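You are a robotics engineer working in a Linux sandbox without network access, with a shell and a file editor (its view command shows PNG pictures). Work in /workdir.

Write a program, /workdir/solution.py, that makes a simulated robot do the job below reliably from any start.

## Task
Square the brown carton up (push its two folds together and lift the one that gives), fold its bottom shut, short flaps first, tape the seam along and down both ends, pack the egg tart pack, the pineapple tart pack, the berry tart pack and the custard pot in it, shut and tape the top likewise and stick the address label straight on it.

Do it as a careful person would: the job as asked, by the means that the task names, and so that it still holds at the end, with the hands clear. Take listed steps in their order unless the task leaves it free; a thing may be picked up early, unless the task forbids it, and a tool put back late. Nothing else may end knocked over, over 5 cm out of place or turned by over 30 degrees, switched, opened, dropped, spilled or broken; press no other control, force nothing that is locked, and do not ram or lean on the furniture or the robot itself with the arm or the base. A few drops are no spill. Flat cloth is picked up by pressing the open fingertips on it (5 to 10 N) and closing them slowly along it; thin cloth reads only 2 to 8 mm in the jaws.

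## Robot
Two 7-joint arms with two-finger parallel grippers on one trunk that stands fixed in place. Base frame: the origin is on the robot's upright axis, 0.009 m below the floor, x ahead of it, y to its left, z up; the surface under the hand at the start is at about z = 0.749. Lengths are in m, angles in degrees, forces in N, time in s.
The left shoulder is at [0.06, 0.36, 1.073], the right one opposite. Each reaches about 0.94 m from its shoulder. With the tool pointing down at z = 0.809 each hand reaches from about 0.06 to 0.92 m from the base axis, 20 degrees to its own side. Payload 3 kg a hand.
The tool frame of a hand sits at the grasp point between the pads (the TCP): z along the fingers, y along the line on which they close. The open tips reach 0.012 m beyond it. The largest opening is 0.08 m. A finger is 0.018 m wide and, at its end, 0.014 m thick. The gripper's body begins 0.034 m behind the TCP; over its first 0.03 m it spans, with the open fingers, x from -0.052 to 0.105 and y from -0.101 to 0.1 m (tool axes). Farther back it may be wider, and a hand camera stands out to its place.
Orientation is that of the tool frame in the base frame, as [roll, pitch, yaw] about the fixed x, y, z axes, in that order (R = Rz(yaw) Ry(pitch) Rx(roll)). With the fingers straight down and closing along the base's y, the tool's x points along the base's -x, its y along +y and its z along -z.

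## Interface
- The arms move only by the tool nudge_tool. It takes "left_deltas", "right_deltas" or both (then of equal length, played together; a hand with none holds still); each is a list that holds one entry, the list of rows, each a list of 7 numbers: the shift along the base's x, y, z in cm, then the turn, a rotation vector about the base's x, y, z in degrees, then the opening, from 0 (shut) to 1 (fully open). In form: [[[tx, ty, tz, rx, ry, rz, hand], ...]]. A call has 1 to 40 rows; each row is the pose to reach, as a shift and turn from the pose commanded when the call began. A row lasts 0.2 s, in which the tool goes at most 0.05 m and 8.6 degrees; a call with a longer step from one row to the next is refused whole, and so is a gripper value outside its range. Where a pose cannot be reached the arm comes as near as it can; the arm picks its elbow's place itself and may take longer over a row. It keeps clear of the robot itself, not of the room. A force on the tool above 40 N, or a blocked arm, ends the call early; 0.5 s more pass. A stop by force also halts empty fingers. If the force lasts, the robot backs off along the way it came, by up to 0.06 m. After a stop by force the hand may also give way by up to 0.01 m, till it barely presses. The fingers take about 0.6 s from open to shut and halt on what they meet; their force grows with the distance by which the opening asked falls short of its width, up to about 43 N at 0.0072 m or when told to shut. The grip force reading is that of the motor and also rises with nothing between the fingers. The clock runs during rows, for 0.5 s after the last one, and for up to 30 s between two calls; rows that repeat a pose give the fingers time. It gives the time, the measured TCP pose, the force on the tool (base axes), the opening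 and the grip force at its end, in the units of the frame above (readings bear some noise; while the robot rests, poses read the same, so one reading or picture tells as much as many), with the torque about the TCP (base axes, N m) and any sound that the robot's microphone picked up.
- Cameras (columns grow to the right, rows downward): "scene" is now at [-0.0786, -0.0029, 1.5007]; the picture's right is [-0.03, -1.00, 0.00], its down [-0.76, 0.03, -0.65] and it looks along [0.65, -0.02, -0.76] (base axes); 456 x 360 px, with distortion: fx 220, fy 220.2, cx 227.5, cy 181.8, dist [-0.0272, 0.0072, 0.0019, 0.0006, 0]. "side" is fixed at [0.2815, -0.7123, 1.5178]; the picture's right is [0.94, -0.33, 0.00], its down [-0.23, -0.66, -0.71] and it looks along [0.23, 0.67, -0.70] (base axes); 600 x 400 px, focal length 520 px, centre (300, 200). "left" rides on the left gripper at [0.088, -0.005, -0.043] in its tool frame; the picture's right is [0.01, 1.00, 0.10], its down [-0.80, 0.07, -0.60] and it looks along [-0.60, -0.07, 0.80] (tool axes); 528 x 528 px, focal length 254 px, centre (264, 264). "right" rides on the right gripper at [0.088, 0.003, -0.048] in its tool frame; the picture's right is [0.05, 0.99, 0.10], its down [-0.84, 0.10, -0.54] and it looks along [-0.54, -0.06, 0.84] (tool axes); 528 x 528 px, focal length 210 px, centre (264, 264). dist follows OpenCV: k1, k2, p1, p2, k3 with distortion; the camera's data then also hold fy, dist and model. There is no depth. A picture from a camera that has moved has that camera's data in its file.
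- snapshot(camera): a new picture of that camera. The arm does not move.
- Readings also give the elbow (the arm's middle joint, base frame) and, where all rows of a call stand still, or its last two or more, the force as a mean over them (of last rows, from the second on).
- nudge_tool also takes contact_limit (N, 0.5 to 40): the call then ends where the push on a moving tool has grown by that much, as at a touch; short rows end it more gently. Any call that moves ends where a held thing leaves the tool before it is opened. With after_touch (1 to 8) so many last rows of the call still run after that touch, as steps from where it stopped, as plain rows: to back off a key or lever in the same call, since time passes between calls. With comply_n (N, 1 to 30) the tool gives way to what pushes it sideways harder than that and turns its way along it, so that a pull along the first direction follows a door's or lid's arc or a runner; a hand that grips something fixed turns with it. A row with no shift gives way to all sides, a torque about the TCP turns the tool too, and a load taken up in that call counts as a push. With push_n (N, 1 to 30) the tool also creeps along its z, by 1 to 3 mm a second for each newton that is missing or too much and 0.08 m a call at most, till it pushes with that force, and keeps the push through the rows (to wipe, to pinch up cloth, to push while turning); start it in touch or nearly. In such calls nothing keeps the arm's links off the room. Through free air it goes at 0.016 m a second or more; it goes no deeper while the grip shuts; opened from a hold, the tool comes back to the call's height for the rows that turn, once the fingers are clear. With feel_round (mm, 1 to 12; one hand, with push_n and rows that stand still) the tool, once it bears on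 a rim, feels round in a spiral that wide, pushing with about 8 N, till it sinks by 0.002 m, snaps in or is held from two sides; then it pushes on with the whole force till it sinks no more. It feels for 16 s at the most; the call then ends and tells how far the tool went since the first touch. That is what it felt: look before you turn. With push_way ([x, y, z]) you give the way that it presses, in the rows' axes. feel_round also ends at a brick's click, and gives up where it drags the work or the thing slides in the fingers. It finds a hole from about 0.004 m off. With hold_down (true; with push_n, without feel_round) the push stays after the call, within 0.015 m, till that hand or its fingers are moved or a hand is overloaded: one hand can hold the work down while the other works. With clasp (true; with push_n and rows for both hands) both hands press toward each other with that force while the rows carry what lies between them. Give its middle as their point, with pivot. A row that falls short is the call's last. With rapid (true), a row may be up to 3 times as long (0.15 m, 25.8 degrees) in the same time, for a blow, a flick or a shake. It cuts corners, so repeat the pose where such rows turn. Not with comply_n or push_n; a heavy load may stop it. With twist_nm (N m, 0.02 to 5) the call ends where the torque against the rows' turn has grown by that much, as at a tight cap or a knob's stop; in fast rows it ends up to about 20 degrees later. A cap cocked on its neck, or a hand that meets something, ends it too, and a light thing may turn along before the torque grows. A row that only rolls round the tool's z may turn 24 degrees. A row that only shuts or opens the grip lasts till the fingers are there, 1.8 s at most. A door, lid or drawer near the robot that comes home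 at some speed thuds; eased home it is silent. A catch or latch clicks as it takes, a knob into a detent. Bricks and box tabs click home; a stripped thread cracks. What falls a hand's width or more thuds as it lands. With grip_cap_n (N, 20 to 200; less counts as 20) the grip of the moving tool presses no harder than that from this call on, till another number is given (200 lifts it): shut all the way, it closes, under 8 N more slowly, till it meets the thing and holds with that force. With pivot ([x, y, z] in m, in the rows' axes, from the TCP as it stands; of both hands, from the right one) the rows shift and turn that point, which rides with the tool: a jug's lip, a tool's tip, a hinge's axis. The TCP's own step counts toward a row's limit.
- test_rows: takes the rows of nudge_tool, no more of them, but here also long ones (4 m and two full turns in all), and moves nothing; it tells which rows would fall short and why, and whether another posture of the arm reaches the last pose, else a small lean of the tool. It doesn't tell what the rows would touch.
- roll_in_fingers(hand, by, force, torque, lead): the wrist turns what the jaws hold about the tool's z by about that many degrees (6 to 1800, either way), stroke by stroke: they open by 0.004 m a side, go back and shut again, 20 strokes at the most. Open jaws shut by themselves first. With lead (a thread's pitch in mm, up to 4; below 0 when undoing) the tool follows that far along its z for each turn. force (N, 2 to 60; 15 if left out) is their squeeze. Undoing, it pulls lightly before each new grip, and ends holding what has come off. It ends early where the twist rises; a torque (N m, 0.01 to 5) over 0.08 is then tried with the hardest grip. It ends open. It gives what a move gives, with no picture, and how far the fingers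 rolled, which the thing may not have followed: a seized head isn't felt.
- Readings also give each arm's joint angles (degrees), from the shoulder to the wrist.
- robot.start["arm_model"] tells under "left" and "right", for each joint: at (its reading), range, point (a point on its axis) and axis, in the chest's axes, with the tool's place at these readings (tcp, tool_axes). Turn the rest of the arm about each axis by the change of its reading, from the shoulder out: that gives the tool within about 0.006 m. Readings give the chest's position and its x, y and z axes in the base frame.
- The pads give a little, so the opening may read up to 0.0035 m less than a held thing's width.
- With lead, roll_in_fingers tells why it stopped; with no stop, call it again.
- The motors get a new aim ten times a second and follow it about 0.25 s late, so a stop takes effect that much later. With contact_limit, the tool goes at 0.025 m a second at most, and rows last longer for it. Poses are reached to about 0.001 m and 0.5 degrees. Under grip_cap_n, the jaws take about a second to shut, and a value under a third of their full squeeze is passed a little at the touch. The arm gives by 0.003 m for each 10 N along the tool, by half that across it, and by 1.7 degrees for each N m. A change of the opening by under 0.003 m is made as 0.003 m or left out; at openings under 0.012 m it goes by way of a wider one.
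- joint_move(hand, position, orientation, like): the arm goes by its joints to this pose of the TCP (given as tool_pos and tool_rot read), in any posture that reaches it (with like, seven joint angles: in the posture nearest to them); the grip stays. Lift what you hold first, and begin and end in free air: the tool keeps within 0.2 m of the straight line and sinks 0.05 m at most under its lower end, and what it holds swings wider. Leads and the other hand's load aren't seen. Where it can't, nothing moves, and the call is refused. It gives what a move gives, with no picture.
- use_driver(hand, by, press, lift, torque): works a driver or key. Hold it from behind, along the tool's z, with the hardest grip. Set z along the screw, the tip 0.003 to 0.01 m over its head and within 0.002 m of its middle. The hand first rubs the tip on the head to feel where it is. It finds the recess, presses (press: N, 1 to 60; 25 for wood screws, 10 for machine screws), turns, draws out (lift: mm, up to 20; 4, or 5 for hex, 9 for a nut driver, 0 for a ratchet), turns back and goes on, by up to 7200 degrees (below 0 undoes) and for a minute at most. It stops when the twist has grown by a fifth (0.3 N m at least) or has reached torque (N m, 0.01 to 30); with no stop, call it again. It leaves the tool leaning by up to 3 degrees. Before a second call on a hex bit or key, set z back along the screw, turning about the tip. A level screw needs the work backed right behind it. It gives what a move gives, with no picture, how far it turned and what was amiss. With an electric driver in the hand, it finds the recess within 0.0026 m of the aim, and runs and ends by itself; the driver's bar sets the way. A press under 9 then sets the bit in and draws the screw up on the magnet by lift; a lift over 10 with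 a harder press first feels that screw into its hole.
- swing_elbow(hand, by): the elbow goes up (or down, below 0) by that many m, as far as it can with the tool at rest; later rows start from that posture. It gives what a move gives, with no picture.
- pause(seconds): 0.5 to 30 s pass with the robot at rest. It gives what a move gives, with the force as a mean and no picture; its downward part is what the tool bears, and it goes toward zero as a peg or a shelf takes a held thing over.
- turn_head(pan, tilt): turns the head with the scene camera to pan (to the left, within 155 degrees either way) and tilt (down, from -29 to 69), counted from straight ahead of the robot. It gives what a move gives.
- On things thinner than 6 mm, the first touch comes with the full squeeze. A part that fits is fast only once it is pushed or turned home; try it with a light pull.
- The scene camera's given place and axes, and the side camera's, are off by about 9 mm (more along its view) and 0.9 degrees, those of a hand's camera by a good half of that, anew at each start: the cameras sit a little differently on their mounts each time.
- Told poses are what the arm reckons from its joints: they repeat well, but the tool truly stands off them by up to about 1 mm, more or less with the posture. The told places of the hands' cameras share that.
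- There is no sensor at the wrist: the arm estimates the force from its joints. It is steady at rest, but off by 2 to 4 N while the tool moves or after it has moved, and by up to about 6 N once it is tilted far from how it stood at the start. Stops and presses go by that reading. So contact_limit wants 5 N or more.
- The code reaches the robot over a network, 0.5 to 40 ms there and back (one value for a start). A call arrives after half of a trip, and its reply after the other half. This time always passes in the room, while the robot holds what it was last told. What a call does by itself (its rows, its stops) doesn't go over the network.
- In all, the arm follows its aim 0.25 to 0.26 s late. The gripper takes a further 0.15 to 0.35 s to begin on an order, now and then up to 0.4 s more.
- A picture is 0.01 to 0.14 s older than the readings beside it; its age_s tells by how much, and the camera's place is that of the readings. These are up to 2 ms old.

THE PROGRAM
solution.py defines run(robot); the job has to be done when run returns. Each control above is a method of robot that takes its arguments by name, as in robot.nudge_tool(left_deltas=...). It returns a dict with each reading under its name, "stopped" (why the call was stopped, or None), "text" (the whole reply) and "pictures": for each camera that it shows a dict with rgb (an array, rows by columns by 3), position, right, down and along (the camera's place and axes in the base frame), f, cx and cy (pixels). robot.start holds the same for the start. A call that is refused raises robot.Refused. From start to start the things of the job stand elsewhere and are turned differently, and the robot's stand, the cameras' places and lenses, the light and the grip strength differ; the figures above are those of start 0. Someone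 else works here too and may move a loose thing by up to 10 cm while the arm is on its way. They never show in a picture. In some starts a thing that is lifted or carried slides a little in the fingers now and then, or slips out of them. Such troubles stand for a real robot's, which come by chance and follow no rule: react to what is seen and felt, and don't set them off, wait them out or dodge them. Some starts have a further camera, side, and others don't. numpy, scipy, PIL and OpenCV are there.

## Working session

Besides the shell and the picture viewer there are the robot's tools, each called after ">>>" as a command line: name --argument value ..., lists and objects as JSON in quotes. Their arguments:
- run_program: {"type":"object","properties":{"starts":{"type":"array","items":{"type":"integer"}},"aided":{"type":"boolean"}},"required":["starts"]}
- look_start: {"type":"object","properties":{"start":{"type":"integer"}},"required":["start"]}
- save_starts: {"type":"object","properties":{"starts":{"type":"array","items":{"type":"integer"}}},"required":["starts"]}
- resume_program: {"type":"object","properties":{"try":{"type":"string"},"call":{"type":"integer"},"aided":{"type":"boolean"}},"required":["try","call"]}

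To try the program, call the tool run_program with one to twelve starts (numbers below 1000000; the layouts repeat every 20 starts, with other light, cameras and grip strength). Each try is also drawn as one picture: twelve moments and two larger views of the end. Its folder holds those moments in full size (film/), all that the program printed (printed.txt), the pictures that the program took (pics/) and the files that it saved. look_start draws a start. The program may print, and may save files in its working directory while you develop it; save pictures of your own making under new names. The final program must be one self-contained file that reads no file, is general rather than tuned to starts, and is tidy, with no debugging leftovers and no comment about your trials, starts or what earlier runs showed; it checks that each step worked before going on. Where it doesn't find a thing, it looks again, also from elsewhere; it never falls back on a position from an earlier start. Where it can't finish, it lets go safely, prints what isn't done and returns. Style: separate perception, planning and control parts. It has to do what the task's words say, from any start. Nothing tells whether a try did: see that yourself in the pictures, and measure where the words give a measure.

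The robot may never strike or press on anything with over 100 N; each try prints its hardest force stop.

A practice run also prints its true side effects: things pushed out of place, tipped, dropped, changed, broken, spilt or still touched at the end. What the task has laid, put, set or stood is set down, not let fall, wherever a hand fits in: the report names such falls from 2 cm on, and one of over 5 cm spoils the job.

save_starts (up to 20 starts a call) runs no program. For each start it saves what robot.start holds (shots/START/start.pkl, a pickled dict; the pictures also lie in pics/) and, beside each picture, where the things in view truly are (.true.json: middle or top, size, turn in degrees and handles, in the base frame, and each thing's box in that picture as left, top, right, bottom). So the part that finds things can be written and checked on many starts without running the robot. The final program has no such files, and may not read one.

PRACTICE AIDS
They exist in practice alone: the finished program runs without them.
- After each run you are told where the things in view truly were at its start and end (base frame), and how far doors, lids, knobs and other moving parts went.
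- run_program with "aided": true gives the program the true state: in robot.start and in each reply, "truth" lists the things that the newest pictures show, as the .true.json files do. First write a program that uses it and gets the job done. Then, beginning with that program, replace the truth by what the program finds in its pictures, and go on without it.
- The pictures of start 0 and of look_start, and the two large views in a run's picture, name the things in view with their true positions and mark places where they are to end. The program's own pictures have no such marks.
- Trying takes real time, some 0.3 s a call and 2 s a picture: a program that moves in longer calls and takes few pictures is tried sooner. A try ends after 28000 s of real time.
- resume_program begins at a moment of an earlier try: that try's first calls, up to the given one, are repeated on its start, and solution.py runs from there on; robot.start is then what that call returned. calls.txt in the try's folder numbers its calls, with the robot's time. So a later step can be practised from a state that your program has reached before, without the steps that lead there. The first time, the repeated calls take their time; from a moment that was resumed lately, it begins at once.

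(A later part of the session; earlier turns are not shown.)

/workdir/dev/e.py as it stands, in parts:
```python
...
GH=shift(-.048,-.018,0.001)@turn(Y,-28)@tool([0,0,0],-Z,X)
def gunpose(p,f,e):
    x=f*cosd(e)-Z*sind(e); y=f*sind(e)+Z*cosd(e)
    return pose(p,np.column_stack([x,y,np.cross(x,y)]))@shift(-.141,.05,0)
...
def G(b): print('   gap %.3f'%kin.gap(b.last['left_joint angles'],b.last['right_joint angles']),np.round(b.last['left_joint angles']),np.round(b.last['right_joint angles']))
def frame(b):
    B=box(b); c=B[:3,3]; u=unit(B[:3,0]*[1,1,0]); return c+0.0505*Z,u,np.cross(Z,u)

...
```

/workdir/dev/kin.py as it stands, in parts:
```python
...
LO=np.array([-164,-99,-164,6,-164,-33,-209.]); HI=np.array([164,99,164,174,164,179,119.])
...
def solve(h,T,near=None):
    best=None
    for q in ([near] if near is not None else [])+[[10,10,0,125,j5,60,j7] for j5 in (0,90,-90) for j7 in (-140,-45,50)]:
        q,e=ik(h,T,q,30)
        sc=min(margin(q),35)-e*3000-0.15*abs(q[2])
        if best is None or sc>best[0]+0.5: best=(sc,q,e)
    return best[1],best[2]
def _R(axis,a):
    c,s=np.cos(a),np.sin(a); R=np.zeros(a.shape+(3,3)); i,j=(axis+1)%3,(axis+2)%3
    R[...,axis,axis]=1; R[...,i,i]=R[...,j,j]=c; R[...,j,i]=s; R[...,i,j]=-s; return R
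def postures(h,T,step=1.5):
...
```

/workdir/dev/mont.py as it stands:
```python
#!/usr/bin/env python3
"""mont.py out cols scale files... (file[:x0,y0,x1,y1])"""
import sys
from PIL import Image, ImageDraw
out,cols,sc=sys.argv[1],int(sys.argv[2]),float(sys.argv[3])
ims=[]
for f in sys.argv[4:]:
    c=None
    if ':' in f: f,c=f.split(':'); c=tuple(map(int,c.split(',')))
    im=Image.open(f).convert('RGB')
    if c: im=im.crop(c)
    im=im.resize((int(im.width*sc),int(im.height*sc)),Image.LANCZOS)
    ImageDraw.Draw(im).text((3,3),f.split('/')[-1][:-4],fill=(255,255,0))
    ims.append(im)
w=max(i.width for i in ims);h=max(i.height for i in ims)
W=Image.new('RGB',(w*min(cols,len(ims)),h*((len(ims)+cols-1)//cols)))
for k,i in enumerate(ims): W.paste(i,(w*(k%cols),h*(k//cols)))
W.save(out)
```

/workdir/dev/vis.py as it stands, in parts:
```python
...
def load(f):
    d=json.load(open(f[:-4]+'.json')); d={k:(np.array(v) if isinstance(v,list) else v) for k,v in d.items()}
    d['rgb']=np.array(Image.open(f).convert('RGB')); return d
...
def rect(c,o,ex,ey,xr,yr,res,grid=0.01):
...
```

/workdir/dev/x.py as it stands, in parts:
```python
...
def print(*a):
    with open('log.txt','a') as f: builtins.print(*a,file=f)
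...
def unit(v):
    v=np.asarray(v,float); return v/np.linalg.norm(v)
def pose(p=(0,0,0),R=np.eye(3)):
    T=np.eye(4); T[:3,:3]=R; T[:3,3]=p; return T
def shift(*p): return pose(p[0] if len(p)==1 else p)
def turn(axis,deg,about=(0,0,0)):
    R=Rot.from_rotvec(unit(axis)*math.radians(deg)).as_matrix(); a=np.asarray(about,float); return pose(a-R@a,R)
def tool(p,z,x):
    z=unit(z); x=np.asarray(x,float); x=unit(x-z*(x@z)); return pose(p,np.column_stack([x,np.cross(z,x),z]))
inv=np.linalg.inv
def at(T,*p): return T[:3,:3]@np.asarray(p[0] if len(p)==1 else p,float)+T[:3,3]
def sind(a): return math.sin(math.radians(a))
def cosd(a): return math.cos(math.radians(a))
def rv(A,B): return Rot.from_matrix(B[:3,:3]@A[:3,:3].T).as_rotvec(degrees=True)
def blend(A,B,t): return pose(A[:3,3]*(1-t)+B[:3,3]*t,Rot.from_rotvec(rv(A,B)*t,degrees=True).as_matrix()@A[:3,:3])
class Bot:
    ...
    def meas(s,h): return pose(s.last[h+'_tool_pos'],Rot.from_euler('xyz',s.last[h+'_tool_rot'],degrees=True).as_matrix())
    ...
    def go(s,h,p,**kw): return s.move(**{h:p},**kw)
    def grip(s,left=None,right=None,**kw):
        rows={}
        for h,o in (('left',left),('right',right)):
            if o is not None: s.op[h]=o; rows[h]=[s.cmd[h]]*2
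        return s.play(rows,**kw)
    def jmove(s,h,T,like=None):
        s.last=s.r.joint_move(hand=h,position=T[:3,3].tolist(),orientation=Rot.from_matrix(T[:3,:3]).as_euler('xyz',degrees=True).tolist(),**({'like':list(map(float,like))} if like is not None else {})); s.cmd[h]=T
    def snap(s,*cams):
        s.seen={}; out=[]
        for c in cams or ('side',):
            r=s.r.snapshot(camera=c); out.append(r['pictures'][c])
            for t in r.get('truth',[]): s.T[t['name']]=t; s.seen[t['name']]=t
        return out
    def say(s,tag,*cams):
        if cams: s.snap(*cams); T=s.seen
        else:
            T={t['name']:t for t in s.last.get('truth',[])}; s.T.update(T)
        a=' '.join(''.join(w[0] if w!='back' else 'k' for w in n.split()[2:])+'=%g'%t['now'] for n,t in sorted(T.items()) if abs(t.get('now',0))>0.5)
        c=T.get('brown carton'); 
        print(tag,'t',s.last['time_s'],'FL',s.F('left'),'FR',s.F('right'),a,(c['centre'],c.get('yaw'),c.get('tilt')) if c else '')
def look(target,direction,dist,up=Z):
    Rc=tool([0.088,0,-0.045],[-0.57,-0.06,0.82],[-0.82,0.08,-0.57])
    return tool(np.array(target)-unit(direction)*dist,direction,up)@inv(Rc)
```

```bash
cd /workdir/dev && cat >> kin.py <<'EOF'
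def fkn(h,Q):
    m=-1 if h=='left' else 1; Q=np.radians(Q); n=len(Q)
    p=np.tile([0.06,-m*0.36,1.073],(n,1)); R=np.tile(np.eye(3),(n,1,1)); P=[];A=[]
    for j,off in enumerate(((0,0,0),(0,0,0),(0,0,.316),(.0825,0,0),(-.0825,0,.384),(0,0,0),(-.088,0,0))):
        p=p+R@off; P.append(p)
        if j%2: A.append(R[:,:,1]); R=R@_R(1,Q[:,j])
        else: A.append(m*R[:,:,2]); R=R@_R(2,m*Q[:,j])
    return p+.207*R[:,:,2],R,np.stack(P,1),np.stack(A,1)
def dense(poses,d=0.03,a=8):
    out=[poses[0]]
    for A,B in zip(poses,poses[1:]):
        k=max(1,math.ceil(np.linalg.norm(rv(A,B))/a),math.ceil(np.linalg.norm(A[:3,3]-B[:3,3])/d))
        out+=[blend(A,B,i/k) for i in range(1,k+1)]
    return out
def trackn(h,Q,poses):
    out=[]; bad=np.zeros(len(Q))
    for T in dense(poses):
        for _ in range(3):
            p,R,P,A=fkn(h,Q)
            e=np.hstack([T[:3,3]-p,0.15*np.cross(R.transpose(0,2,1),T[:3,:3].T).sum(1)])
            Jt=np.concatenate([np.cross(A,p[:,None]-P),0.3*A],2)
            Q=Q+np.degrees((Jt@np.linalg.solve(Jt.transpose(0,2,1)@Jt+1e-4*np.eye(6),e[...,None]))[...,0])
        bad=np.maximum(bad,np.linalg.norm(e,axis=1)); out.append(Q)
    return np.stack(out,1),bad
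def best(h,poses,now=None,k=1):
    Q=postures(h,poses[0],3); Q=Q[abs(Q[:,2])<110]
    if not len(Q): return None,-99
    W,bad=trackn(h,Q,poses); m=np.minimum(W-LO,HI-W); m[...,3]=np.minimum(W[...,3]-35,3*(HI[3]-W[...,3])); m=m.min((1,2))-bad*1e4
    sc=np.minimum(m,30)-0.1*abs(W[...,1]).max(1)-(0.03*abs(Q-now).sum(1) if now is not None else 0)
    i=sc.argmax(); return W[i],m[i]
EOF
cat >> e.py <<'EOF'
def enter(b,h,poses):
    W,m=kin.best(h,poses,np.array(b.last[h+'_joint angles'])); print('enter',h,W[0].round(),W[-1].round(),'margin %.0f'%m); b.jmove(h,poses[0],W[0])
EOF
cd ..
cat > solution.py <<'EOF'
import sys; sys.path.insert(0,'/workdir/dev')
from e import *
def run(robot):
    b=Bot(robot); top,u,w=frame(b); print(top,u,w)
    g=b.T['red tape gun']; Gn=pose(g['centre'])@turn(Z,g['yaw']); H=Gn@GH
    L=lambda s,h,lean=50: tool(top+s*u+h*Z,-Z*cosd(lean)+u*sind(lean),u)@shift(0.009,0,-0.012)
    R=lambda s,h,e=45: gunpose(top+s*u+h*Z,u,e)@GH
    b.grip(right=0.06,left=0.03)
    b.go('right',shift(0.1*Z)@b.cmd['right'])
    enter(b,'right',[shift(0.3*Z)@H,H,shift(0.3*Z)@H,R(0.25,0.1),R(0.13,-0.05),R(0.13,0.02),R(-0.14,0.02),R(-0.14,-0.05,60)])
    b.go('right',[shift(0.08*Z)@H]); b.go('right',H,v=0.05); b.grip(right=0); print(b.W('right'))
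    b.go('right',shift(0.3*Z)@H,v=0.1); b.say('gun','right','side'); print(b.T['red tape gun'],(b.meas('right')@inv(GH))[:3,3])
    enter(b,'left',[L(-0.16,0.12),L(-0.1,0),L(-0.3,0.1)]); b.go('left',L(-0.10,0.07)); b.go('left',L(-0.10,0.012),v=0.05); b.say('l')
    for h in (0.006,0.002,-0.002): b.go('left',L(-0.10,h),v=0.05,hold=1); b.say(h)
    b.go('right',R(0.25,0.1)); G(b); b.go('right',R(0.16,-0.05)); G(b); b.say('pre','right','side','scene'); print(b.T['red tape gun'],(b.meas('right')@inv(GH))[:3,3])
    for s in np.arange(0.146,0.12,-0.002):
        b.go('right',R(s,-0.05),v=0.03,hold=1); b.say('%.3f'%s)
    b.say('in','right','side','scene');print(b.T['red tape gun'],(b.meas('right')@inv(GH))[:3,3],b.W('right'))
EOF
```

```text
(no output)
```

>>> resume_program --try "025_start4" --call 66 --aided true

```text
start 4: the program crashed; ended at 117 s after 2 calls; force stops 0; side effects: none; picture: runs/027_start4/film.png
truly, at the start (base frame, m): brown carton middle [0.45, 0.073, 0.744], turned -92.0 degrees; egg tart pack middle [0.281, 0.254, 0.759], turned 102.0 degrees; brown carton inside top [0.405, 0.074, 0.825], turned -92.0 degrees; pineapple tart pack middle [0.394, 0.292, 0.759], turned 51.0 degrees; berry tart pack middle [0.653, 0.063, 0.759], turned -141.0 degrees; custard pot middle [0.586, 0.25, 0.77], turned -138.0 degrees; address label middle [0.822, -0.248, 0.817], turned -107.0 degrees; brown carton back wall middle [0.445, -0.087, 0.753], turned to 178.0 degrees (shut 90.0, open 0.0); brown carton back top flap middle [0.536, -0.09, 0.753], turned to 0.0 degrees (shut 90.0, open 0.0); brown carton right wall middle [0.443, -0.127, 0.746], turned to 2.0 degrees (shut 90.0, open 0.0); brown carton back bottom flap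 middle [0.353, -0.084, 0.753], turned to 0.0 degrees (shut 90.0, open 0.0); brown carton right bottom flap middle [0.356, -0.124, 0.746], turned to -0.0 degrees (shut 90.0, open 0.0); brown carton front top flap middle [0.541, 0.07, 0.744], turned to 0.0 degrees (shut 90.0, open 0.0); brown carton left top flap middle [0.539, 0.11, 0.75], turned to 0.0 degrees (shut 90.0, open 0.0); brown carton left wall middle [0.451, 0.113, 0.75], turned to 2.0 degrees (shut 90.0, open 0.0); folded white t-shirt middle [0.446, 0.533, 0.791], turned -87.0 degrees
truly, at the end (base frame, m): brown carton middle [0.387, -0.016, 0.873], turned -92.0 degrees; egg tart pack middle [0.281, 0.254, 0.759], turned 102.0 degrees; brown carton inside top [0.469, -0.019, 0.918], turned -92.0 degrees; pineapple tart pack middle [0.394, 0.292, 0.759], turned 51.0 degrees; berry tart pack middle [0.653, 0.063, 0.759], turned -141.0 degrees; custard pot middle [0.586, 0.25, 0.77], turned -138.0 degrees; address label middle [0.822, -0.248, 0.817], turned -107.0 degrees; brown carton right bottom flap middle [0.466, -0.101, 0.922], turned to 87.7 degrees (shut 90.0, open 0.0); brown carton left bottom flap middle [0.472, 0.061, 0.922], turned to 87.9 degrees (shut 90.0, open 0.0); brown carton right wall middle [0.464, -0.142, 0.873], turned to 89.6 degrees (shut 90.0, open 0.0); brown carton left wall middle [0.474, 0.102, 0.873], turned to 89.6 degrees (shut 90.0, open 0.0); brown carton front bottom flap middle [0.42, -0.017, 0.948], turned to 53.1 degrees (shut 90.0, open 0.0); brown carton back bottom flap middle [0.518, -0.022, 0.948], turned to 53.1 degrees (shut 90.0, open 0.0); brown carton back wall middle [0.551, -0.024, 0.873], turned to 90.4 degrees (shut 90.0, open 0.0); brown carton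 right top flap middle [0.464, -0.142, 0.786], turned to 0.0 degrees (shut 90.0, open 0.0); brown carton left top flap middle [0.474, 0.102, 0.786], turned to -0.0 degrees (shut 90.0, open 0.0)
truly, parts that move: brown carton back wall turns from 90 (shut) to 0 (open) degrees: 178 at the start, 90.4 to 178 on the way, 90.4 at the end; brown carton back top flap turns from 90 (shut) to 0 (open) degrees: 0 at the start, 0 to 0 on the way, 0 at the end; brown carton right wall turns from 90 (shut) to 0 (open) degrees: 2 at the start, 2 to 89.6 on the way, 89.6 at the end; brown carton back bottom flap turns from 90 (shut) to 0 (open) degrees: 0 at the start, 0 to 53.1 on the way, 53.1 at the end; brown carton right bottom flap turns from 90 (shut) to 0 (open) degrees: -0 at the start, -0 to 87.7 on the way, 87.7 at the end; brown carton front top flap turns from 90 (shut) to 0 (open) degrees: 0 at the start, 0 to 0 on the way, 0 at the end; brown carton left top flap turns from 90 (shut) to 0 (open) degrees: 0 at the start, 0 to 0 on the way, -0 at the end; brown carton left wall turns from 90 (shut) to 0 (open) degrees: 2 at the start, 2 to 89.6 on the way, 89.6 at the end
Traceback (most recent call last):
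  File "solution.py", line 5, in run
    g=b.T['red tape gun']; Gn=pose(g['centre'])@turn(Z,g['yaw']); H=Gn@GH
      ~~~^^^^^^^^^^^^^^^^
KeyError: 'red tape gun'
```

```bash
cd /workdir && dev/show; ls $(dev/last)/pics | grep png
```

```text
[ 0.469 -0.02 0.9235] [-0.0409 -0.9992 0. ] [ 0.9992 -0.0409 0. ]
68 116.6 s snapshot
089_scene.png
090_side.png
091_scene.png
```

```bash
cd /workdir && sed -i "s/g=b.T\['red tape gun'\]; Gn/g=b.T.setdefault('red tape gun',dict(centre=[.499,-.312,.771],yaw=2)); Gn/" solution.py && grep -c setdefault solution.py
```

```text
1
```

>>> resume_program --try "025_start4" --call 66 --aided true

```text
start 4: the program ran to its end; ended at 164 s after 38 calls; force stops 0; side effects: order carton back bottom is still touched; order carton front bottom is still touched; tape gun is still touched; picture: runs/028_start4/film.png
truly, at the start (base frame, m): brown carton middle [0.45, 0.073, 0.744], turned -92.0 degrees; egg tart pack middle [0.281, 0.254, 0.759], turned 102.0 degrees; brown carton inside top [0.405, 0.074, 0.825], turned -92.0 degrees; pineapple tart pack middle [0.394, 0.292, 0.759], turned 51.0 degrees; berry tart pack middle [0.653, 0.063, 0.759], turned -141.0 degrees; custard pot middle [0.586, 0.25, 0.77], turned -138.0 degrees; address label middle [0.822, -0.248, 0.817], turned -107.0 degrees; brown carton back wall middle [0.445, -0.087, 0.753], turned to 178.0 degrees (shut 90.0, open 0.0); brown carton back top flap middle [0.536, -0.09, 0.753], turned to 0.0 degrees (shut 90.0, open 0.0); brown carton right wall middle [0.443, -0.127, 0.746], turned to 2.0 degrees (shut 90.0, open 0.0); brown carton back bottom flap middle [0.353, -0.084, 0.753], turned to 0.0 degrees (shut 90.0, open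 0.0); brown carton right bottom flap middle [0.356, -0.124, 0.746], turned to -0.0 degrees (shut 90.0, open 0.0); brown carton front top flap middle [0.541, 0.07, 0.744], turned to 0.0 degrees (shut 90.0, open 0.0); brown carton left top flap middle [0.539, 0.11, 0.75], turned to 0.0 degrees (shut 90.0, open 0.0); brown carton left wall middle [0.451, 0.113, 0.75], turned to 2.0 degrees (shut 90.0, open 0.0); folded white t-shirt middle [0.446, 0.533, 0.791], turned -87.0 degrees
truly, at the end (base frame, m): brown carton middle [0.387, 0.012, 0.873], turned -90.0 degrees; egg tart pack middle [0.281, 0.254, 0.759], turned 102.0 degrees; brown carton inside top [0.469, 0.012, 0.918], turned -90.0 degrees; pineapple tart pack middle [0.394, 0.292, 0.759], turned 51.0 degrees; berry tart pack middle [0.653, 0.063, 0.759], turned -141.0 degrees; custard pot middle [0.586, 0.25, 0.77], turned -138.0 degrees; address label middle [0.822, -0.248, 0.817], turned -107.0 degrees; brown carton left bottom flap middle [0.47, 0.093, 0.92], turned to 90.0 degrees (shut 90.0, open 0.0); red tape gun middle [0.467, -0.081, 1.01], turned -93.0 degrees; brown carton back bottom flap middle [0.51, 0.012, 0.924], turned to 90.3 degrees (shut 90.0, open 0.0); brown carton left wall middle [0.47, 0.134, 0.873], turned to 90.1 degrees (shut 90.0, open 0.0); brown carton front bottom flap middle [0.428, 0.012, 0.924], turned to 90.3 degrees (shut 90.0, open 0.0); brown carton right bottom flap middle [0.468, -0.069, 0.92], turned to 90.0 degrees (shut 90.0, open 0.0); brown carton back wall middle [0.551, 0.011, 0.873], turned to 89.9 degrees (shut 90.0, open 0.0); brown carton left top flap middle [0.47, 0.134, 0.786], turned to -0.0 degrees (shut 90.0, open 0.0); brown carton right wall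 middle [0.468, -0.11, 0.873], turned to 90.1 degrees (shut 90.0, open 0.0)
truly, parts that move: brown carton back wall turns from 90 (shut) to 0 (open) degrees: 178 at the start, 89.9 to 178 on the way, 89.9 at the end; brown carton back top flap turns from 90 (shut) to 0 (open) degrees: 0 at the start, 0 to 1.1 on the way, 0.3 at the end; brown carton right wall turns from 90 (shut) to 0 (open) degrees: 2 at the start, 2 to 90.1 on the way, 90.1 at the end; brown carton back bottom flap turns from 90 (shut) to 0 (open) degrees: 0 at the start, 0 to 90.3 on the way, 90.3 at the end; brown carton right bottom flap turns from 90 (shut) to 0 (open) degrees: -0 at the start, -0 to 90 on the way, 90 at the end; brown carton front top flap turns from 90 (shut) to 0 (open) degrees: 0 at the start, 0 to 1.3 on the way, 1.3 at the end; brown carton left top flap turns from 90 (shut) to 0 (open) degrees: 0 at the start, 0 to 0 on the way, -0 at the end; brown carton left wall turns from 90 (shut) to 0 (open) degrees: 2 at the start, 2 to 90.1 on the way, 90.1 at the end
```

```bash
cd /workdir && dev/show; ls $(dev/last)/pics | grep png
```

```text
[ 0.469 -0.02 0.9235] [-0.0409 -0.9992 0. ] [ 0.9992 -0.0409 0. ]
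enter right [ 59. -65. -53. 160. -69. 58. -131.] [ 65. 25. 2. 99. -74. 72. 87.] margin 28
0.022
gun t 133.7 FL [-2.1 0.1 2.8] FR [ 0.6 -1.3 -3.4] kbf=53.1 fbf=53.1 lbf=87.9 lw=89.6 rbf=87.7 ([0.387, -0.016, 0.873], -92.0, 90)
{'name': 'red tape gun', 'centre': [0.499, -0.312, 1.071], 'size': [0.307, 0.125, 0.058], 'yaw': 2.0, 'tilt': 0, 'foot_top_z': [1.042, 1.101], 'handles': [[0.406, -0.333,
enter left [ 22. -15. -9. 144. 60. 57. 64.] [ 13. -13. -20. 143. 49. 69. 54.] margin 55
l t 142.6 FL [-0.5 0.5 5.8] FR [ 1.3 -0.8 -3.4] kbf=80.2 ktf=1.1 fbf=80.3 ftf=1.3 lbf=89.2 lw=89.6 rbf=89.2 ([0.387, -0.016, 0.873], -92.0, 90)
0.006 t 143.5 FL [-0.3 -2.7 7.7] FR [ 1.2 -0.8 -3.4] kbf=85.2 ktf=1.1 fbf=85.4 ftf=1.3 lbf=89.5 lw=89.6 rbf=89.5 ([0.387, -0.016, 0.873], -92.0, 90)
0.002 t 144.4 FL [ 0.3 -2.7 8.9] FR [ 1.2 -0.8 -3.3] kbf=88.1 ktf=1.1 fbf=88.2 ftf=1.3 lbf=89.6 lw=89.6 rbf=89.6 ([0.387, -0.016, 0.873], -92.0, 90)
-0.002 t 145.4 FL [ 0.2 -2.6 14.1] FR [ 1.3 -0.8 -3.3] kbf=90.3 ktf=1.1 fbf=90.3 ftf=1.3 lbf=90 lw=89.6 rbf=90 ([0.387, -0.016, 0.873], -92.0, 90)
 gap 0.144 [ 26. 3. -3. 142. 79. 47. 47.] [ 50. -32. -5. 150. -84. 64. 64.]
 gap 0.048 [ 26. 3. -3. 142. 79. 47. 47.] [ 52. -3. 2. 143. -87. 68. 87.]
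pre t 151.5 FL [-1. -2.1 14. ] FR [ 1.5 -8.7 2.7] kbf=90.3 fbf=90.3 lbf=90 lw=89.6 rbf=90 ([0.387, -0.016, 0.873], -92.0, 90)
{'name': 'red tape gun', 'centre': [0.465, -0.117, 1.01], 'size': [0.307, 0.125, 0.058], 'yaw': -93.0, 'tilt': 90, 'foot_top_z': [0.86, 1.16], 'handles': [[0.469, -0.037,
0.146 t 152.9 FL [-1.7 -2. 13.1] FR [ 1.7 -8.8 1.1] kbf=90.3 fbf=90.3 lbf=90 lw=89.7 rbf=90 ([0.387, -0.005, 0.873], -92.0, 90)
0.144 t 153.8 FL [-1.7 -2.1 13.2] FR [ 1.3 -7.2 1.9] kbf=90.3 fbf=90.3 lbf=90 lw=89.8 rbf=90 ([0.387, -0.003, 0.873], -91.0, 90)
0.142 t 154.8 FL [-1.7 -2. 13.1] FR [ 1.7 -8.7 1.1] kbf=90.3 fbf=90.3 lbf=90 lw=89.8 rbf=90 ([0.387, -0.002, 0.873], -91.0, 90)
0.140 t 155.7 FL [-1.8 -2. 13.4] FR [ 1.2 -9.2 2. ] kbf=90.3 fbf=90.3 lbf=90 lw=89.8 rbf=90 ([0.387, -0.001, 0.873], -91.0, 90)
0.138 t 156.6 FL [-1.7 -2.2 13.5] FR [ 0.7 -9.1 2.9] kbf=90.3 fbf=90.3 lbf=90 lw=89.8 rbf=90 ([0.387, 0.001, 0.873], -91.0, 90)
0.136 t 157.6 FL [-1.8 -2.2 13.2] FR [ 1.3 -8.6 2.1] kbf=90.3 fbf=90.3 lbf=90 lw=89.9 rbf=90 ([0.387, 0.002, 0.873], -91.0, 90)
0.134 t 158.5 FL [-1.8 -2.2 12.8] FR [ 0.7 -8.1 2.2] kbf=90.3 fbf=90.3 lbf=90 lw=90 rbf=90 ([0.388, 0.004, 0.873], -91.0, 90)
0.132 t 159.5 FL [-1.8 -2.1 13.1] FR [ 1. -8.7 2. ] kbf=90.3 fbf=90.3 lbf=90 lw=90 rbf=90 ([0.388, 0.004, 0.873], -91.0, 90)
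0.130 t 160.4 FL [-1.7 -2.1 13.1] FR [ 1.1 -8.5 1.4] kbf=90.3 fbf=90.3 lbf=90 lw=90 rbf=90 ([0.388, 0.006, 0.873], -91.0, 90)
0.128 t 161.3 FL [-1.7 -2.1 13. ] FR [ 1.3 -7.7 1.4] kbf=90.3 fbf=90.3 lbf=90 lw=90 rbf=90 ([0.387, 0.009, 0.873], -91.0, 90)
0.126 t 162.3 FL [-1.7 -2.1 13.1] FR [ 0.9 -9.1 1.6] kbf=90.3 fbf=90.3 lbf=90 lw=90 rbf=90 ([0.387, 0.009, 0.873], -91.0, 90)
0.124 t 163.2 FL [-1.7 -2.2 12.8] FR [ 1.1 -7.1 1.8] kbf=90.3 fbf=90.3 lbf=90 lw=90.1 rbf=90 ([0.387, 0.012, 0.873], -90.0, 90)
0.122 t 164.1 FL [-1.8 -2.1 13. ] FR [ 1.1 -8.1 0.3] kbf=90.3 fbf=90.3 lbf=90 lw=90.1 rbf=90 ([0.387, 0.012, 0.873], -90.0, 90)
in t 164.1 FL [-1.8 -2.1 13. ] FR [ 1.1 -8.1 0.3] kbf=90.3 fbf=90.3 lbf=90 lw=90.1 rbf=90 ([0.387, 0.012, 0.873], -90.0, 90)
{'name': 'red tape gun', 'centre': [0.467, -0.081, 1.01], 'size': [0.307, 0.125, 0.058], 'yaw': -93.0, 'tilt': 91, 'foot_top_z': [0.862, 1.159], 'handles': [[0.471, 0.0, 
104 164.2 s snapshot
089_scene.png
090_side.png
091_scene.png
101_right.png
102_side.png
113_right.png
114_side.png
115_scene.png
130_right.png
131_side.png
132_scene.png
```

```bash
cd /workdir && d=runs/028_start4/pics; python3 dev/mont.py v/a.png 3 1.0 $d/130_right.png $d/131_side.png $d/132_scene.png
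```

```text
(no output)
```

View /workdir/v/a.png

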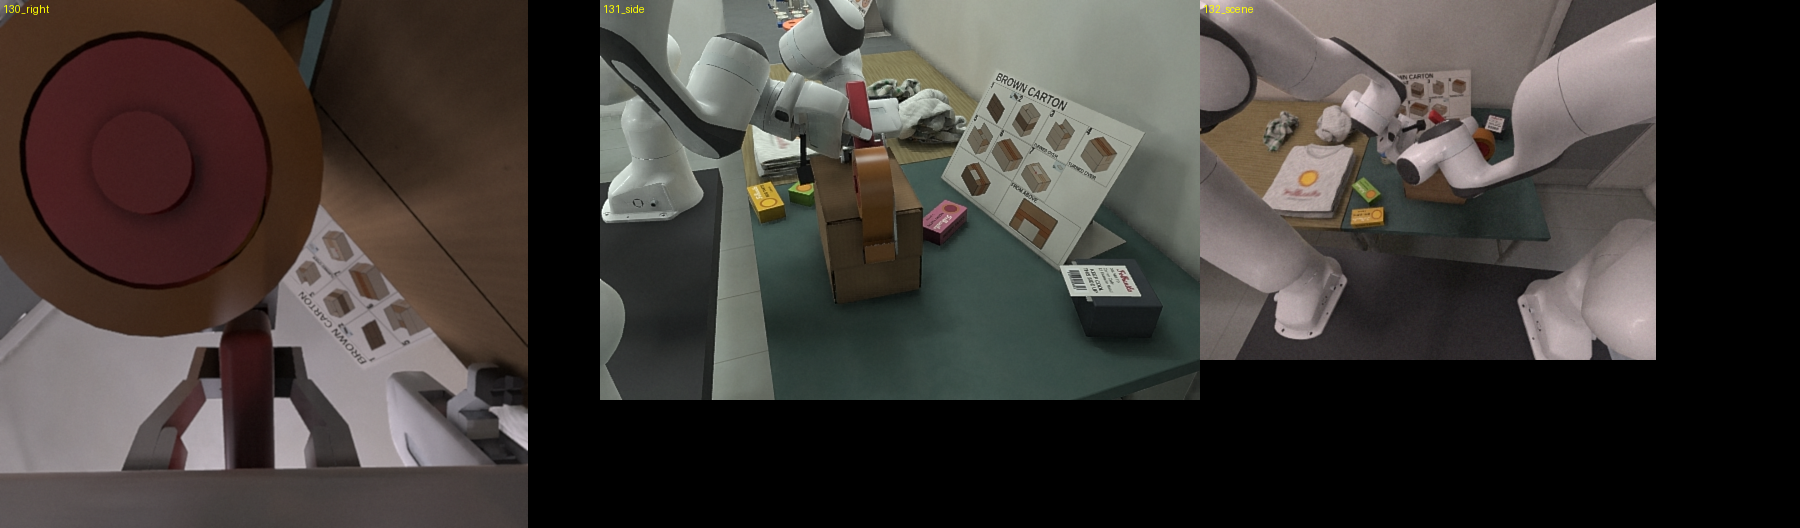

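```bash
cd /workdir && cat -n runs/028_start4/calls.txt | sed -n '67,92p' | cut -c1-60 | tr '\n\t' '  ' | sed 's/  */ /g'; cat > solution.py <<'EOF'
import sys; sys.path.insert(0,'/workdir/dev')
from e import *
def run(robot):
    b=Bot(robot); b.op['right']=0
    # gun upright, plate side towards the left camera
    Gp=gunpose(np.array([0.68,-0.15,1.0]),unit([1,-0.5,0]),0)
    b.go('right',Gp@GH)
    n=Gp[:3,2]
    for k,(p,d,r) in enumerate((((.07,-.01,-.03),n,.16),((.125,-.04,-.03),n,.13),((.11,-.04,0),unit(n+0.8*Z),.16),((.12,-.03,0),unit(n-1.5*Z),.16))):
        T=look(at(Gp,*p),d,r,-Z); 
        if k==0: enter(b,'left',[T])
        else: b.go('left',T)
        c,=b.snap('left'); pickle.dump((c,b.meas('right')@inv(GH)),open('g%d.pkl'%k,'wb'))
EOF
```

```text
 67 67 116.5 s snapshot 68 68 116.5 s snapshot 69 69 118.9 s nudge_tool 70 70 120.0 s nudge_tool 71 71 124.5 s joint_move 72 72 126.3 s nudge_tool 73 73 128.4 s nudge_tool 74 74 130.1 s nudge_tool 75 75 133.7 s nudge_tool 76 76 133.7 s snapshot 77 77 133.7 s snapshot 78 78 139.9 s joint_move 79 79 140.8 s nudge_tool 80 80 142.6 s nudge_tool 81 81 143.5 s nudge_tool 82 82 144.4 s nudge_tool 83 83 145.4 s nudge_tool 84 84 149.9 s nudge_tool 85 85 151.5 s nudge_tool 86 86 151.5 s snapshot 87 87 151.5 s snapshot 88 88 151.6 s snapshot 89 89 152.9 s nudge_tool 90 90 153.8 s nudge_tool 91 91 154.8 s nudge_tool 92 92 155.7 s nudge_tool 
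```

```bash
cd /workdir && cat > solution.py <<'EOF'
import sys; sys.path.insert(0,'/workdir/dev')
from e import *
def run(robot):
    b=Bot(robot); b.op['right']=0
    Gp=gunpose(np.array([0.68,-0.2,1.12]),unit([1,-0.1,0]),0)
    b.go('right',Gp@GH)
    n=Gp[:3,2]
    Ts=[look(at(Gp,*p),d,r,Z) for p,d,r in (((.07,-.01,-.03),n,.2),((.125,-.04,-.03),n,.14),((.12,-.03,0),unit(n-1.2*Z),.18))]
    enter(b,'left',Ts)
    for k,T in enumerate(Ts):
        b.go('left',T)
        c,=b.snap('left'); pickle.dump((c,b.meas('right')@inv(GH)),open('g%d.pkl'%k,'wb'))
EOF
```

```text
(no output)
```

>>> resume_program --try "028_start4" --call 77 --aided true

```text
start 4: the program ran to its end; ended at 144 s after 7 calls; force stops 0; side effects: tape gun is still touched; picture: runs/029_start4/film.png
truly, at the start (base frame, m): brown carton middle [0.45, 0.073, 0.744], turned -92.0 degrees; egg tart pack middle [0.281, 0.254, 0.759], turned 102.0 degrees; brown carton inside top [0.405, 0.074, 0.825], turned -92.0 degrees; pineapple tart pack middle [0.394, 0.292, 0.759], turned 51.0 degrees; berry tart pack middle [0.653, 0.063, 0.759], turned -141.0 degrees; custard pot middle [0.586, 0.25, 0.77], turned -138.0 degrees; address label middle [0.822, -0.248, 0.817], turned -107.0 degrees; brown carton back wall middle [0.445, -0.087, 0.753], turned to 178.0 degrees (shut 90.0, open 0.0); brown carton back top flap middle [0.536, -0.09, 0.753], turned to 0.0 degrees (shut 90.0, open 0.0); brown carton right wall middle [0.443, -0.127, 0.746], turned to 2.0 degrees (shut 90.0, open 0.0); brown carton back bottom flap middle [0.353, -0.084, 0.753], turned to 0.0 degrees (shut 90.0, open 0.0); brown carton right bottom flap middle [0.356, -0.124, 0.746], turned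 to -0.0 degrees (shut 90.0, open 0.0); brown carton front top flap middle [0.541, 0.07, 0.744], turned to 0.0 degrees (shut 90.0, open 0.0); brown carton left top flap middle [0.539, 0.11, 0.75], turned to 0.0 degrees (shut 90.0, open 0.0); brown carton left wall middle [0.451, 0.113, 0.75], turned to 2.0 degrees (shut 90.0, open 0.0); folded white t-shirt middle [0.446, 0.533, 0.791], turned -87.0 degrees
truly, at the end (base frame, m): brown carton middle [0.387, -0.016, 0.873], turned -92.0 degrees; egg tart pack middle [0.281, 0.254, 0.759], turned 102.0 degrees; pineapple tart pack middle [0.394, 0.292, 0.759], turned 51.0 degrees; berry tart pack middle [0.653, 0.063, 0.759], turned -141.0 degrees; custard pot middle [0.586, 0.25, 0.77], turned -138.0 degrees; address label middle [0.822, -0.248, 0.817], turned -107.0 degrees; red tape gun middle [0.54, -0.186, 1.169], turned -7.0 degrees; brown carton right bottom flap middle [0.466, -0.101, 0.922], turned to 87.7 degrees (shut 90.0, open 0.0); brown carton back bottom flap middle [0.518, -0.022, 0.948], turned to 53.1 degrees (shut 90.0, open 0.0); brown carton front bottom flap middle [0.42, -0.017, 0.948], turned to 53.1 degrees (shut 90.0, open 0.0); brown carton right wall middle [0.464, -0.142, 0.873], turned to 89.6 degrees (shut 90.0, open 0.0); brown carton back wall middle [0.551, -0.024, 0.873], turned to 90.4 degrees (shut 90.0, open 0.0); brown carton left bottom flap middle [0.472, 0.061, 0.922], turned to 87.9 degrees (shut 90.0, open 0.0); brown carton right top flap middle [0.464, -0.142, 0.786], turned to 0.0 degrees (shut 90.0, open 0.0); brown carton left wall middle [0.474, 0.102, 0.873], turned to 89.6 degrees (shut 90.0, open 0.0); brown carton back top flap middle [0.55, -0.024, 0.782],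 turned to 1.0 degrees (shut 90.0, open 0.0)
truly, parts that move: brown carton back wall turns from 90 (shut) to 0 (open) degrees: 178 at the start, 90.4 to 178 on the way, 90.4 at the end; brown carton back top flap turns from 90 (shut) to 0 (open) degrees: 0 at the start, 0 to 1 on the way, 1 at the end; brown carton right wall turns from 90 (shut) to 0 (open) degrees: 2 at the start, 2 to 89.6 on the way, 89.6 at the end; brown carton back bottom flap turns from 90 (shut) to 0 (open) degrees: 0 at the start, 0 to 53.1 on the way, 53.1 at the end; brown carton right bottom flap turns from 90 (shut) to 0 (open) degrees: -0 at the start, -0 to 87.7 on the way, 87.7 at the end; brown carton front top flap turns from 90 (shut) to 0 (open) degrees: 0 at the start, 0 to 1.3 on the way, 1.3 at the end; brown carton left top flap turns from 90 (shut) to 0 (open) degrees: 0 at the start, 0 to 0 on the way, -0 at the end; brown carton left wall turns from 90 (shut) to 0 (open) degrees: 2 at the start, 2 to 89.6 on the way, 89.6 at the end
```

```bash
cd /workdir && dev/show; d=$(dev/last); cd dev; python3 -c "
import pickle,numpy as np
from vis import *
o=[]
for k in range(3):
    c,G=pickle.load(open('$d/g%d.pkl'%k,'rb')); c={a:np.array(v) if isinstance(v,list) else v for a,v in c.items()}
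    o.append(rect(c,G[:3,3]-.026*G[:3,2],G[:3,0],G[:3,1],(-.04,.18),(-.09,.08),.0004))
Image.fromarray(np.hstack(o)).save('../v/a.png')"
```

```text
enter left [-100. -84. 64. 99. 142. 121. -86.] [ -91. -116. 18. 122. 130. 151. -90.] margin -709
 ! {'left hand out of reach, approached as far as the arm can': 'row 5 (row 5: the arm is stretched; short by 0.007 m and 4.0 degrees)'}
 ! off left [ 0.002 0.0213 -0.023 ] 17.770711177604465 [-130.3, -70.5, 60.2, 24.6, 129.6, 105.3, -63.5]
84 144.4 s nudge_toolTraceback (most recent call last):
  File "<string>", line 6, in <module>
    c,G=pickle.load(open('/workdir/runs/029_start4/g%d.pkl'%k,'rb')); c={a:np.array(v) if isinstance(v,list) else v for a,v in c.items()}
                    ~~~~^^^^^^^^^^^^^^^^^^^^^^^^^^^^^^^^^^^^^^^^^^^
FileNotFoundError: [Errno 2] No such file or directory: '/workdir/runs/029_start4/g2.pkl'
```

View /workdir/v/a.png

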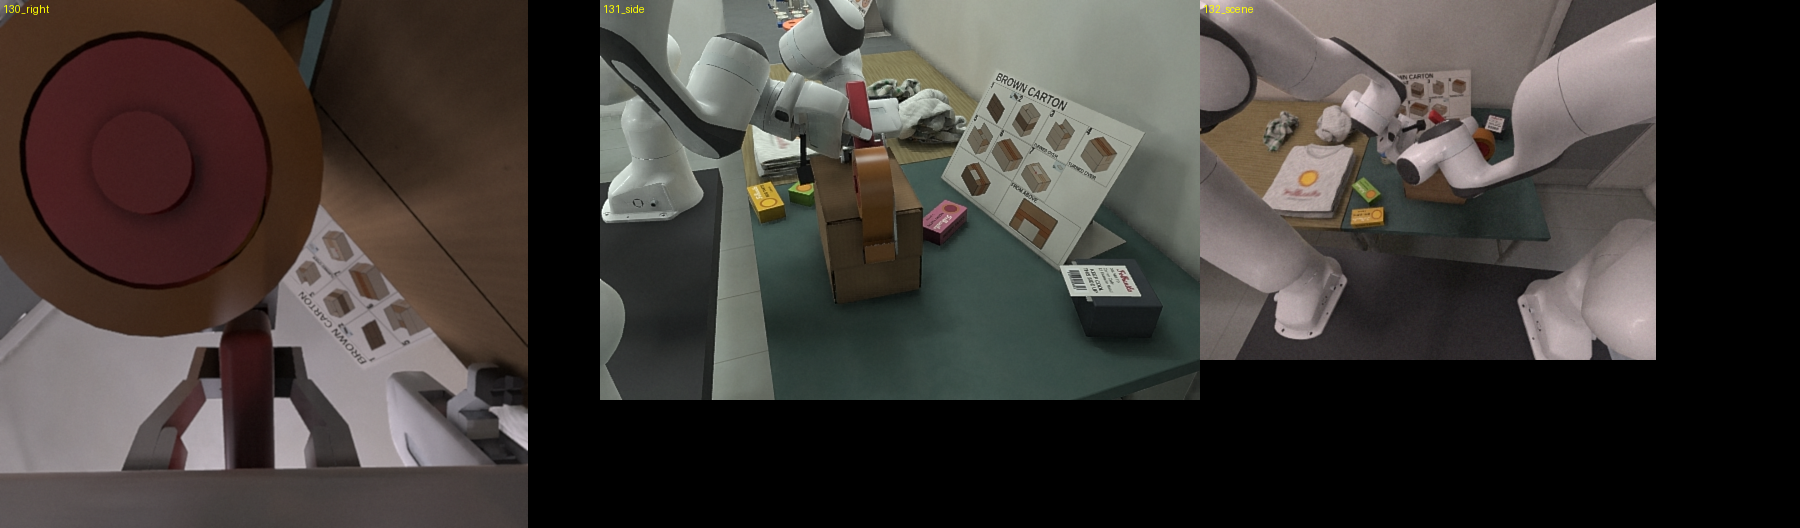

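```bash
cd /workdir; d=$(dev/last); cd dev; python3 -c "
import pickle,numpy as np
from vis import *
o=[]
for k in range(2):
    c,G=pickle.load(open('$d/g%d.pkl'%k,'rb')); c={a:np.array(v) if isinstance(v,list) else v for a,v in c.items()}
    o.append(rect(c,G[:3,3]-.026*G[:3,2],G[:3,0],G[:3,1],(-.06,.18),(-.09,.08),.0004))
Image.fromarray(np.hstack(o)).save('../v/a.png')"
```

```text
(no output)
```

View /workdir/v/a.png

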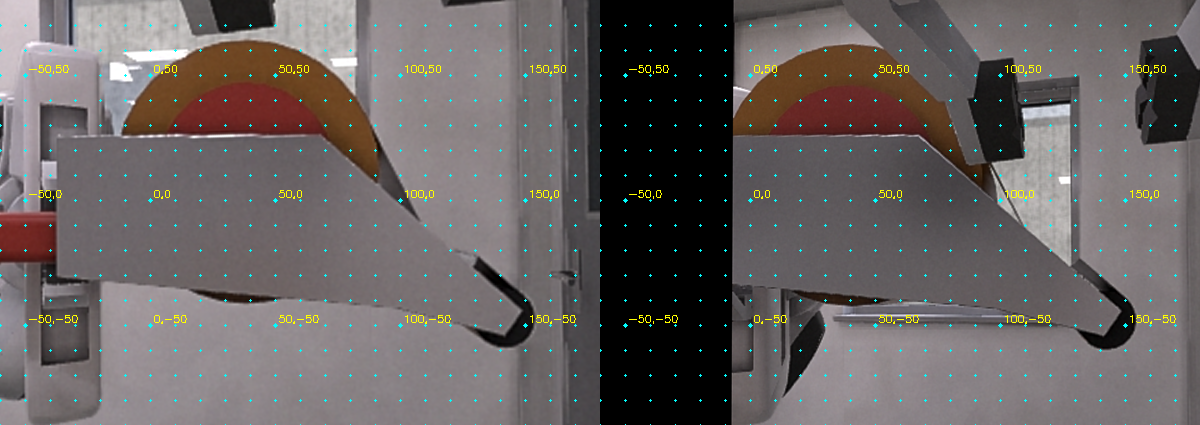

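```bash
cd /workdir
cat > solution.py <<'EOF'
import sys; sys.path.insert(0,'/workdir/dev')
from e import *
def run(robot):
    b=Bot(robot); b.op={'right':0,'left':0.03}
    top=np.array([.469,-.02,.9235]); u=unit([-.0409,-.9992,0]); w=np.cross(Z,u)
    L=lambda s,h,lean=4: tool(top+s*u+h*Z,-Z*cosd(lean)+u*sind(lean),-u)@shift(0,0,-0.012)
    R=lambda s,h,e=80: gunpose(top+s*u+h*Z,u,e)@GH
    enter(b,'left',[L(-0.2,0.12),L(-0.1,0),L(-0.3,0.1)]); b.go('left',L(-0.105,0.07)); b.go('left',L(-0.105,-0.003),v=0.05); b.say('l')
    b.go('right',R(0.25,0.1)); G(b); b.go('right',R(0.16,-0.05)); G(b); b.say('pre','side')
    for s in (0.142,.139,.137,.135,.133,.131):
        b.go('right',R(s,-0.05),v=0.03,hold=1); b.say('%.3f'%s)
    b.say('in','side')
    for s,h in ((.131,-.035),(.131,-.02),(.131,0.0),(.129,.008),(.122,.011),(.11,.011),(.09,.011)):
        b.go('right',R(s,h),v=0.03,hold=1); b.say('%.3f %.3f'%(s,h),'side')
    G(b); print(b.last['text']); print([n for n in b.T if 'carton' not in n])
EOF
```

```text
(no output)
```

>>> resume_program --try "028_start4" --call 77 --aided true

```text
start 4: the program ran to its end; ended at 162 s after 27 calls; force stops 0; side effects: order carton back bottom is still touched; order carton front bottom is still touched; tape gun is still touched; picture: runs/030_start4/film.png
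truly, at the start (base frame, m): brown carton middle [0.45, 0.073, 0.744], turned -92.0 degrees; egg tart pack middle [0.281, 0.254, 0.759], turned 102.0 degrees; brown carton inside top [0.405, 0.074, 0.825], turned -92.0 degrees; pineapple tart pack middle [0.394, 0.292, 0.759], turned 51.0 degrees; berry tart pack middle [0.653, 0.063, 0.759], turned -141.0 degrees; custard pot middle [0.586, 0.25, 0.77], turned -138.0 degrees; address label middle [0.822, -0.248, 0.817], turned -107.0 degrees; brown carton back wall middle [0.445, -0.087, 0.753], turned to 178.0 degrees (shut 90.0, open 0.0); brown carton back top flap middle [0.536, -0.09, 0.753], turned to 0.0 degrees (shut 90.0, open 0.0); brown carton right wall middle [0.443, -0.127, 0.746], turned to 2.0 degrees (shut 90.0, open 0.0); brown carton back bottom flap middle [0.353, -0.084, 0.753], turned to 0.0 degrees (shut 90.0, open 0.0); brown carton right bottom flap middle [0.356, -0.124, 0.746], turned to -0.0 degrees (shut 90.0, open 0.0); brown carton front top flap middle [0.541, 0.07, 0.744], turned to 0.0 degrees (shut 90.0, open 0.0); brown carton left top flap middle [0.539, 0.11, 0.75], turned to 0.0 degrees (shut 90.0, open 0.0); brown carton left wall middle [0.451, 0.113, 0.75], turned to 2.0 degrees (shut 90.0, open 0.0); folded white t-shirt middle [0.446, 0.533, 0.791], turned -87.0 degrees
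truly, at the end (base frame, m): brown carton middle [0.387, -0.016, 0.873], turned -92.0 degrees; egg tart pack middle [0.281, 0.254, 0.759], turned 102.0 degrees; brown carton inside top [0.469, -0.019, 0.918], turned -92.0 degrees; pineapple tart pack middle [0.394, 0.292, 0.759], turned 51.0 degrees; berry tart pack middle [0.653, 0.063, 0.759], turned -141.0 degrees; custard pot middle [0.586, 0.25, 0.77], turned -138.0 degrees; address label middle [0.822, -0.248, 0.817], turned -107.0 degrees; brown carton left bottom flap middle [0.472, 0.061, 0.92], turned to 90.3 degrees (shut 90.0, open 0.0); brown carton left wall middle [0.474, 0.102, 0.873], turned to 89.6 degrees (shut 90.0, open 0.0); red tape gun middle [0.463, -0.142, 1.087], turned -96.0 degrees; brown carton front bottom flap middle [0.428, -0.018, 0.924], turned to 90.3 degrees (shut 90.0, open 0.0); brown carton back bottom flap middle [0.51, -0.022, 0.924], turned to 90.3 degrees (shut 90.0, open 0.0); brown carton back wall middle [0.551, -0.023, 0.873], turned to 90.4 degrees (shut 90.0, open 0.0); brown carton left top flap middle [0.474, 0.102, 0.786], turned to -0.0 degrees (shut 90.0, open 0.0); brown carton right bottom flap middle [0.466, -0.101, 0.92], turned to 90.3 degrees (shut 90.0, open 0.0); brown carton front top flap middle [0.388, -0.016, 0.782], turned to 1.5 degrees (shut 90.0, open 0.0)
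truly, parts that move: brown carton back wall turns from 90 (shut) to 0 (open) degrees: 178 at the start, 90.4 to 178 on the way, 90.4 at the end; brown carton back top flap turns from 90 (shut) to 0 (open) degrees: 0 at the start, 0 to 1.4 on the way, 1.2 at the end; brown carton right wall turns from 90 (shut) to 0 (open) degrees: 2 at the start, 2 to 89.6 on the way, 89.6 at the end; brown carton back bottom flap turns from 90 (shut) to 0 (open) degrees: 0 at the start, 0 to 90.3 on the way, 90.3 at the end; brown carton right bottom flap turns from 90 (shut) to 0 (open) degrees: -0 at the start, -0 to 90.3 on the way, 90.3 at the end; brown carton front top flap turns from 90 (shut) to 0 (open) degrees: 0 at the start, 0 to 1.5 on the way, 1.5 at the end; brown carton left top flap turns from 90 (shut) to 0 (open) degrees: 0 at the start, 0 to 0 on the way, -0 at the end; brown carton left wall turns from 90 (shut) to 0 (open) degrees: 2 at the start, 2 to 89.6 on the way, 89.6 at the end
```

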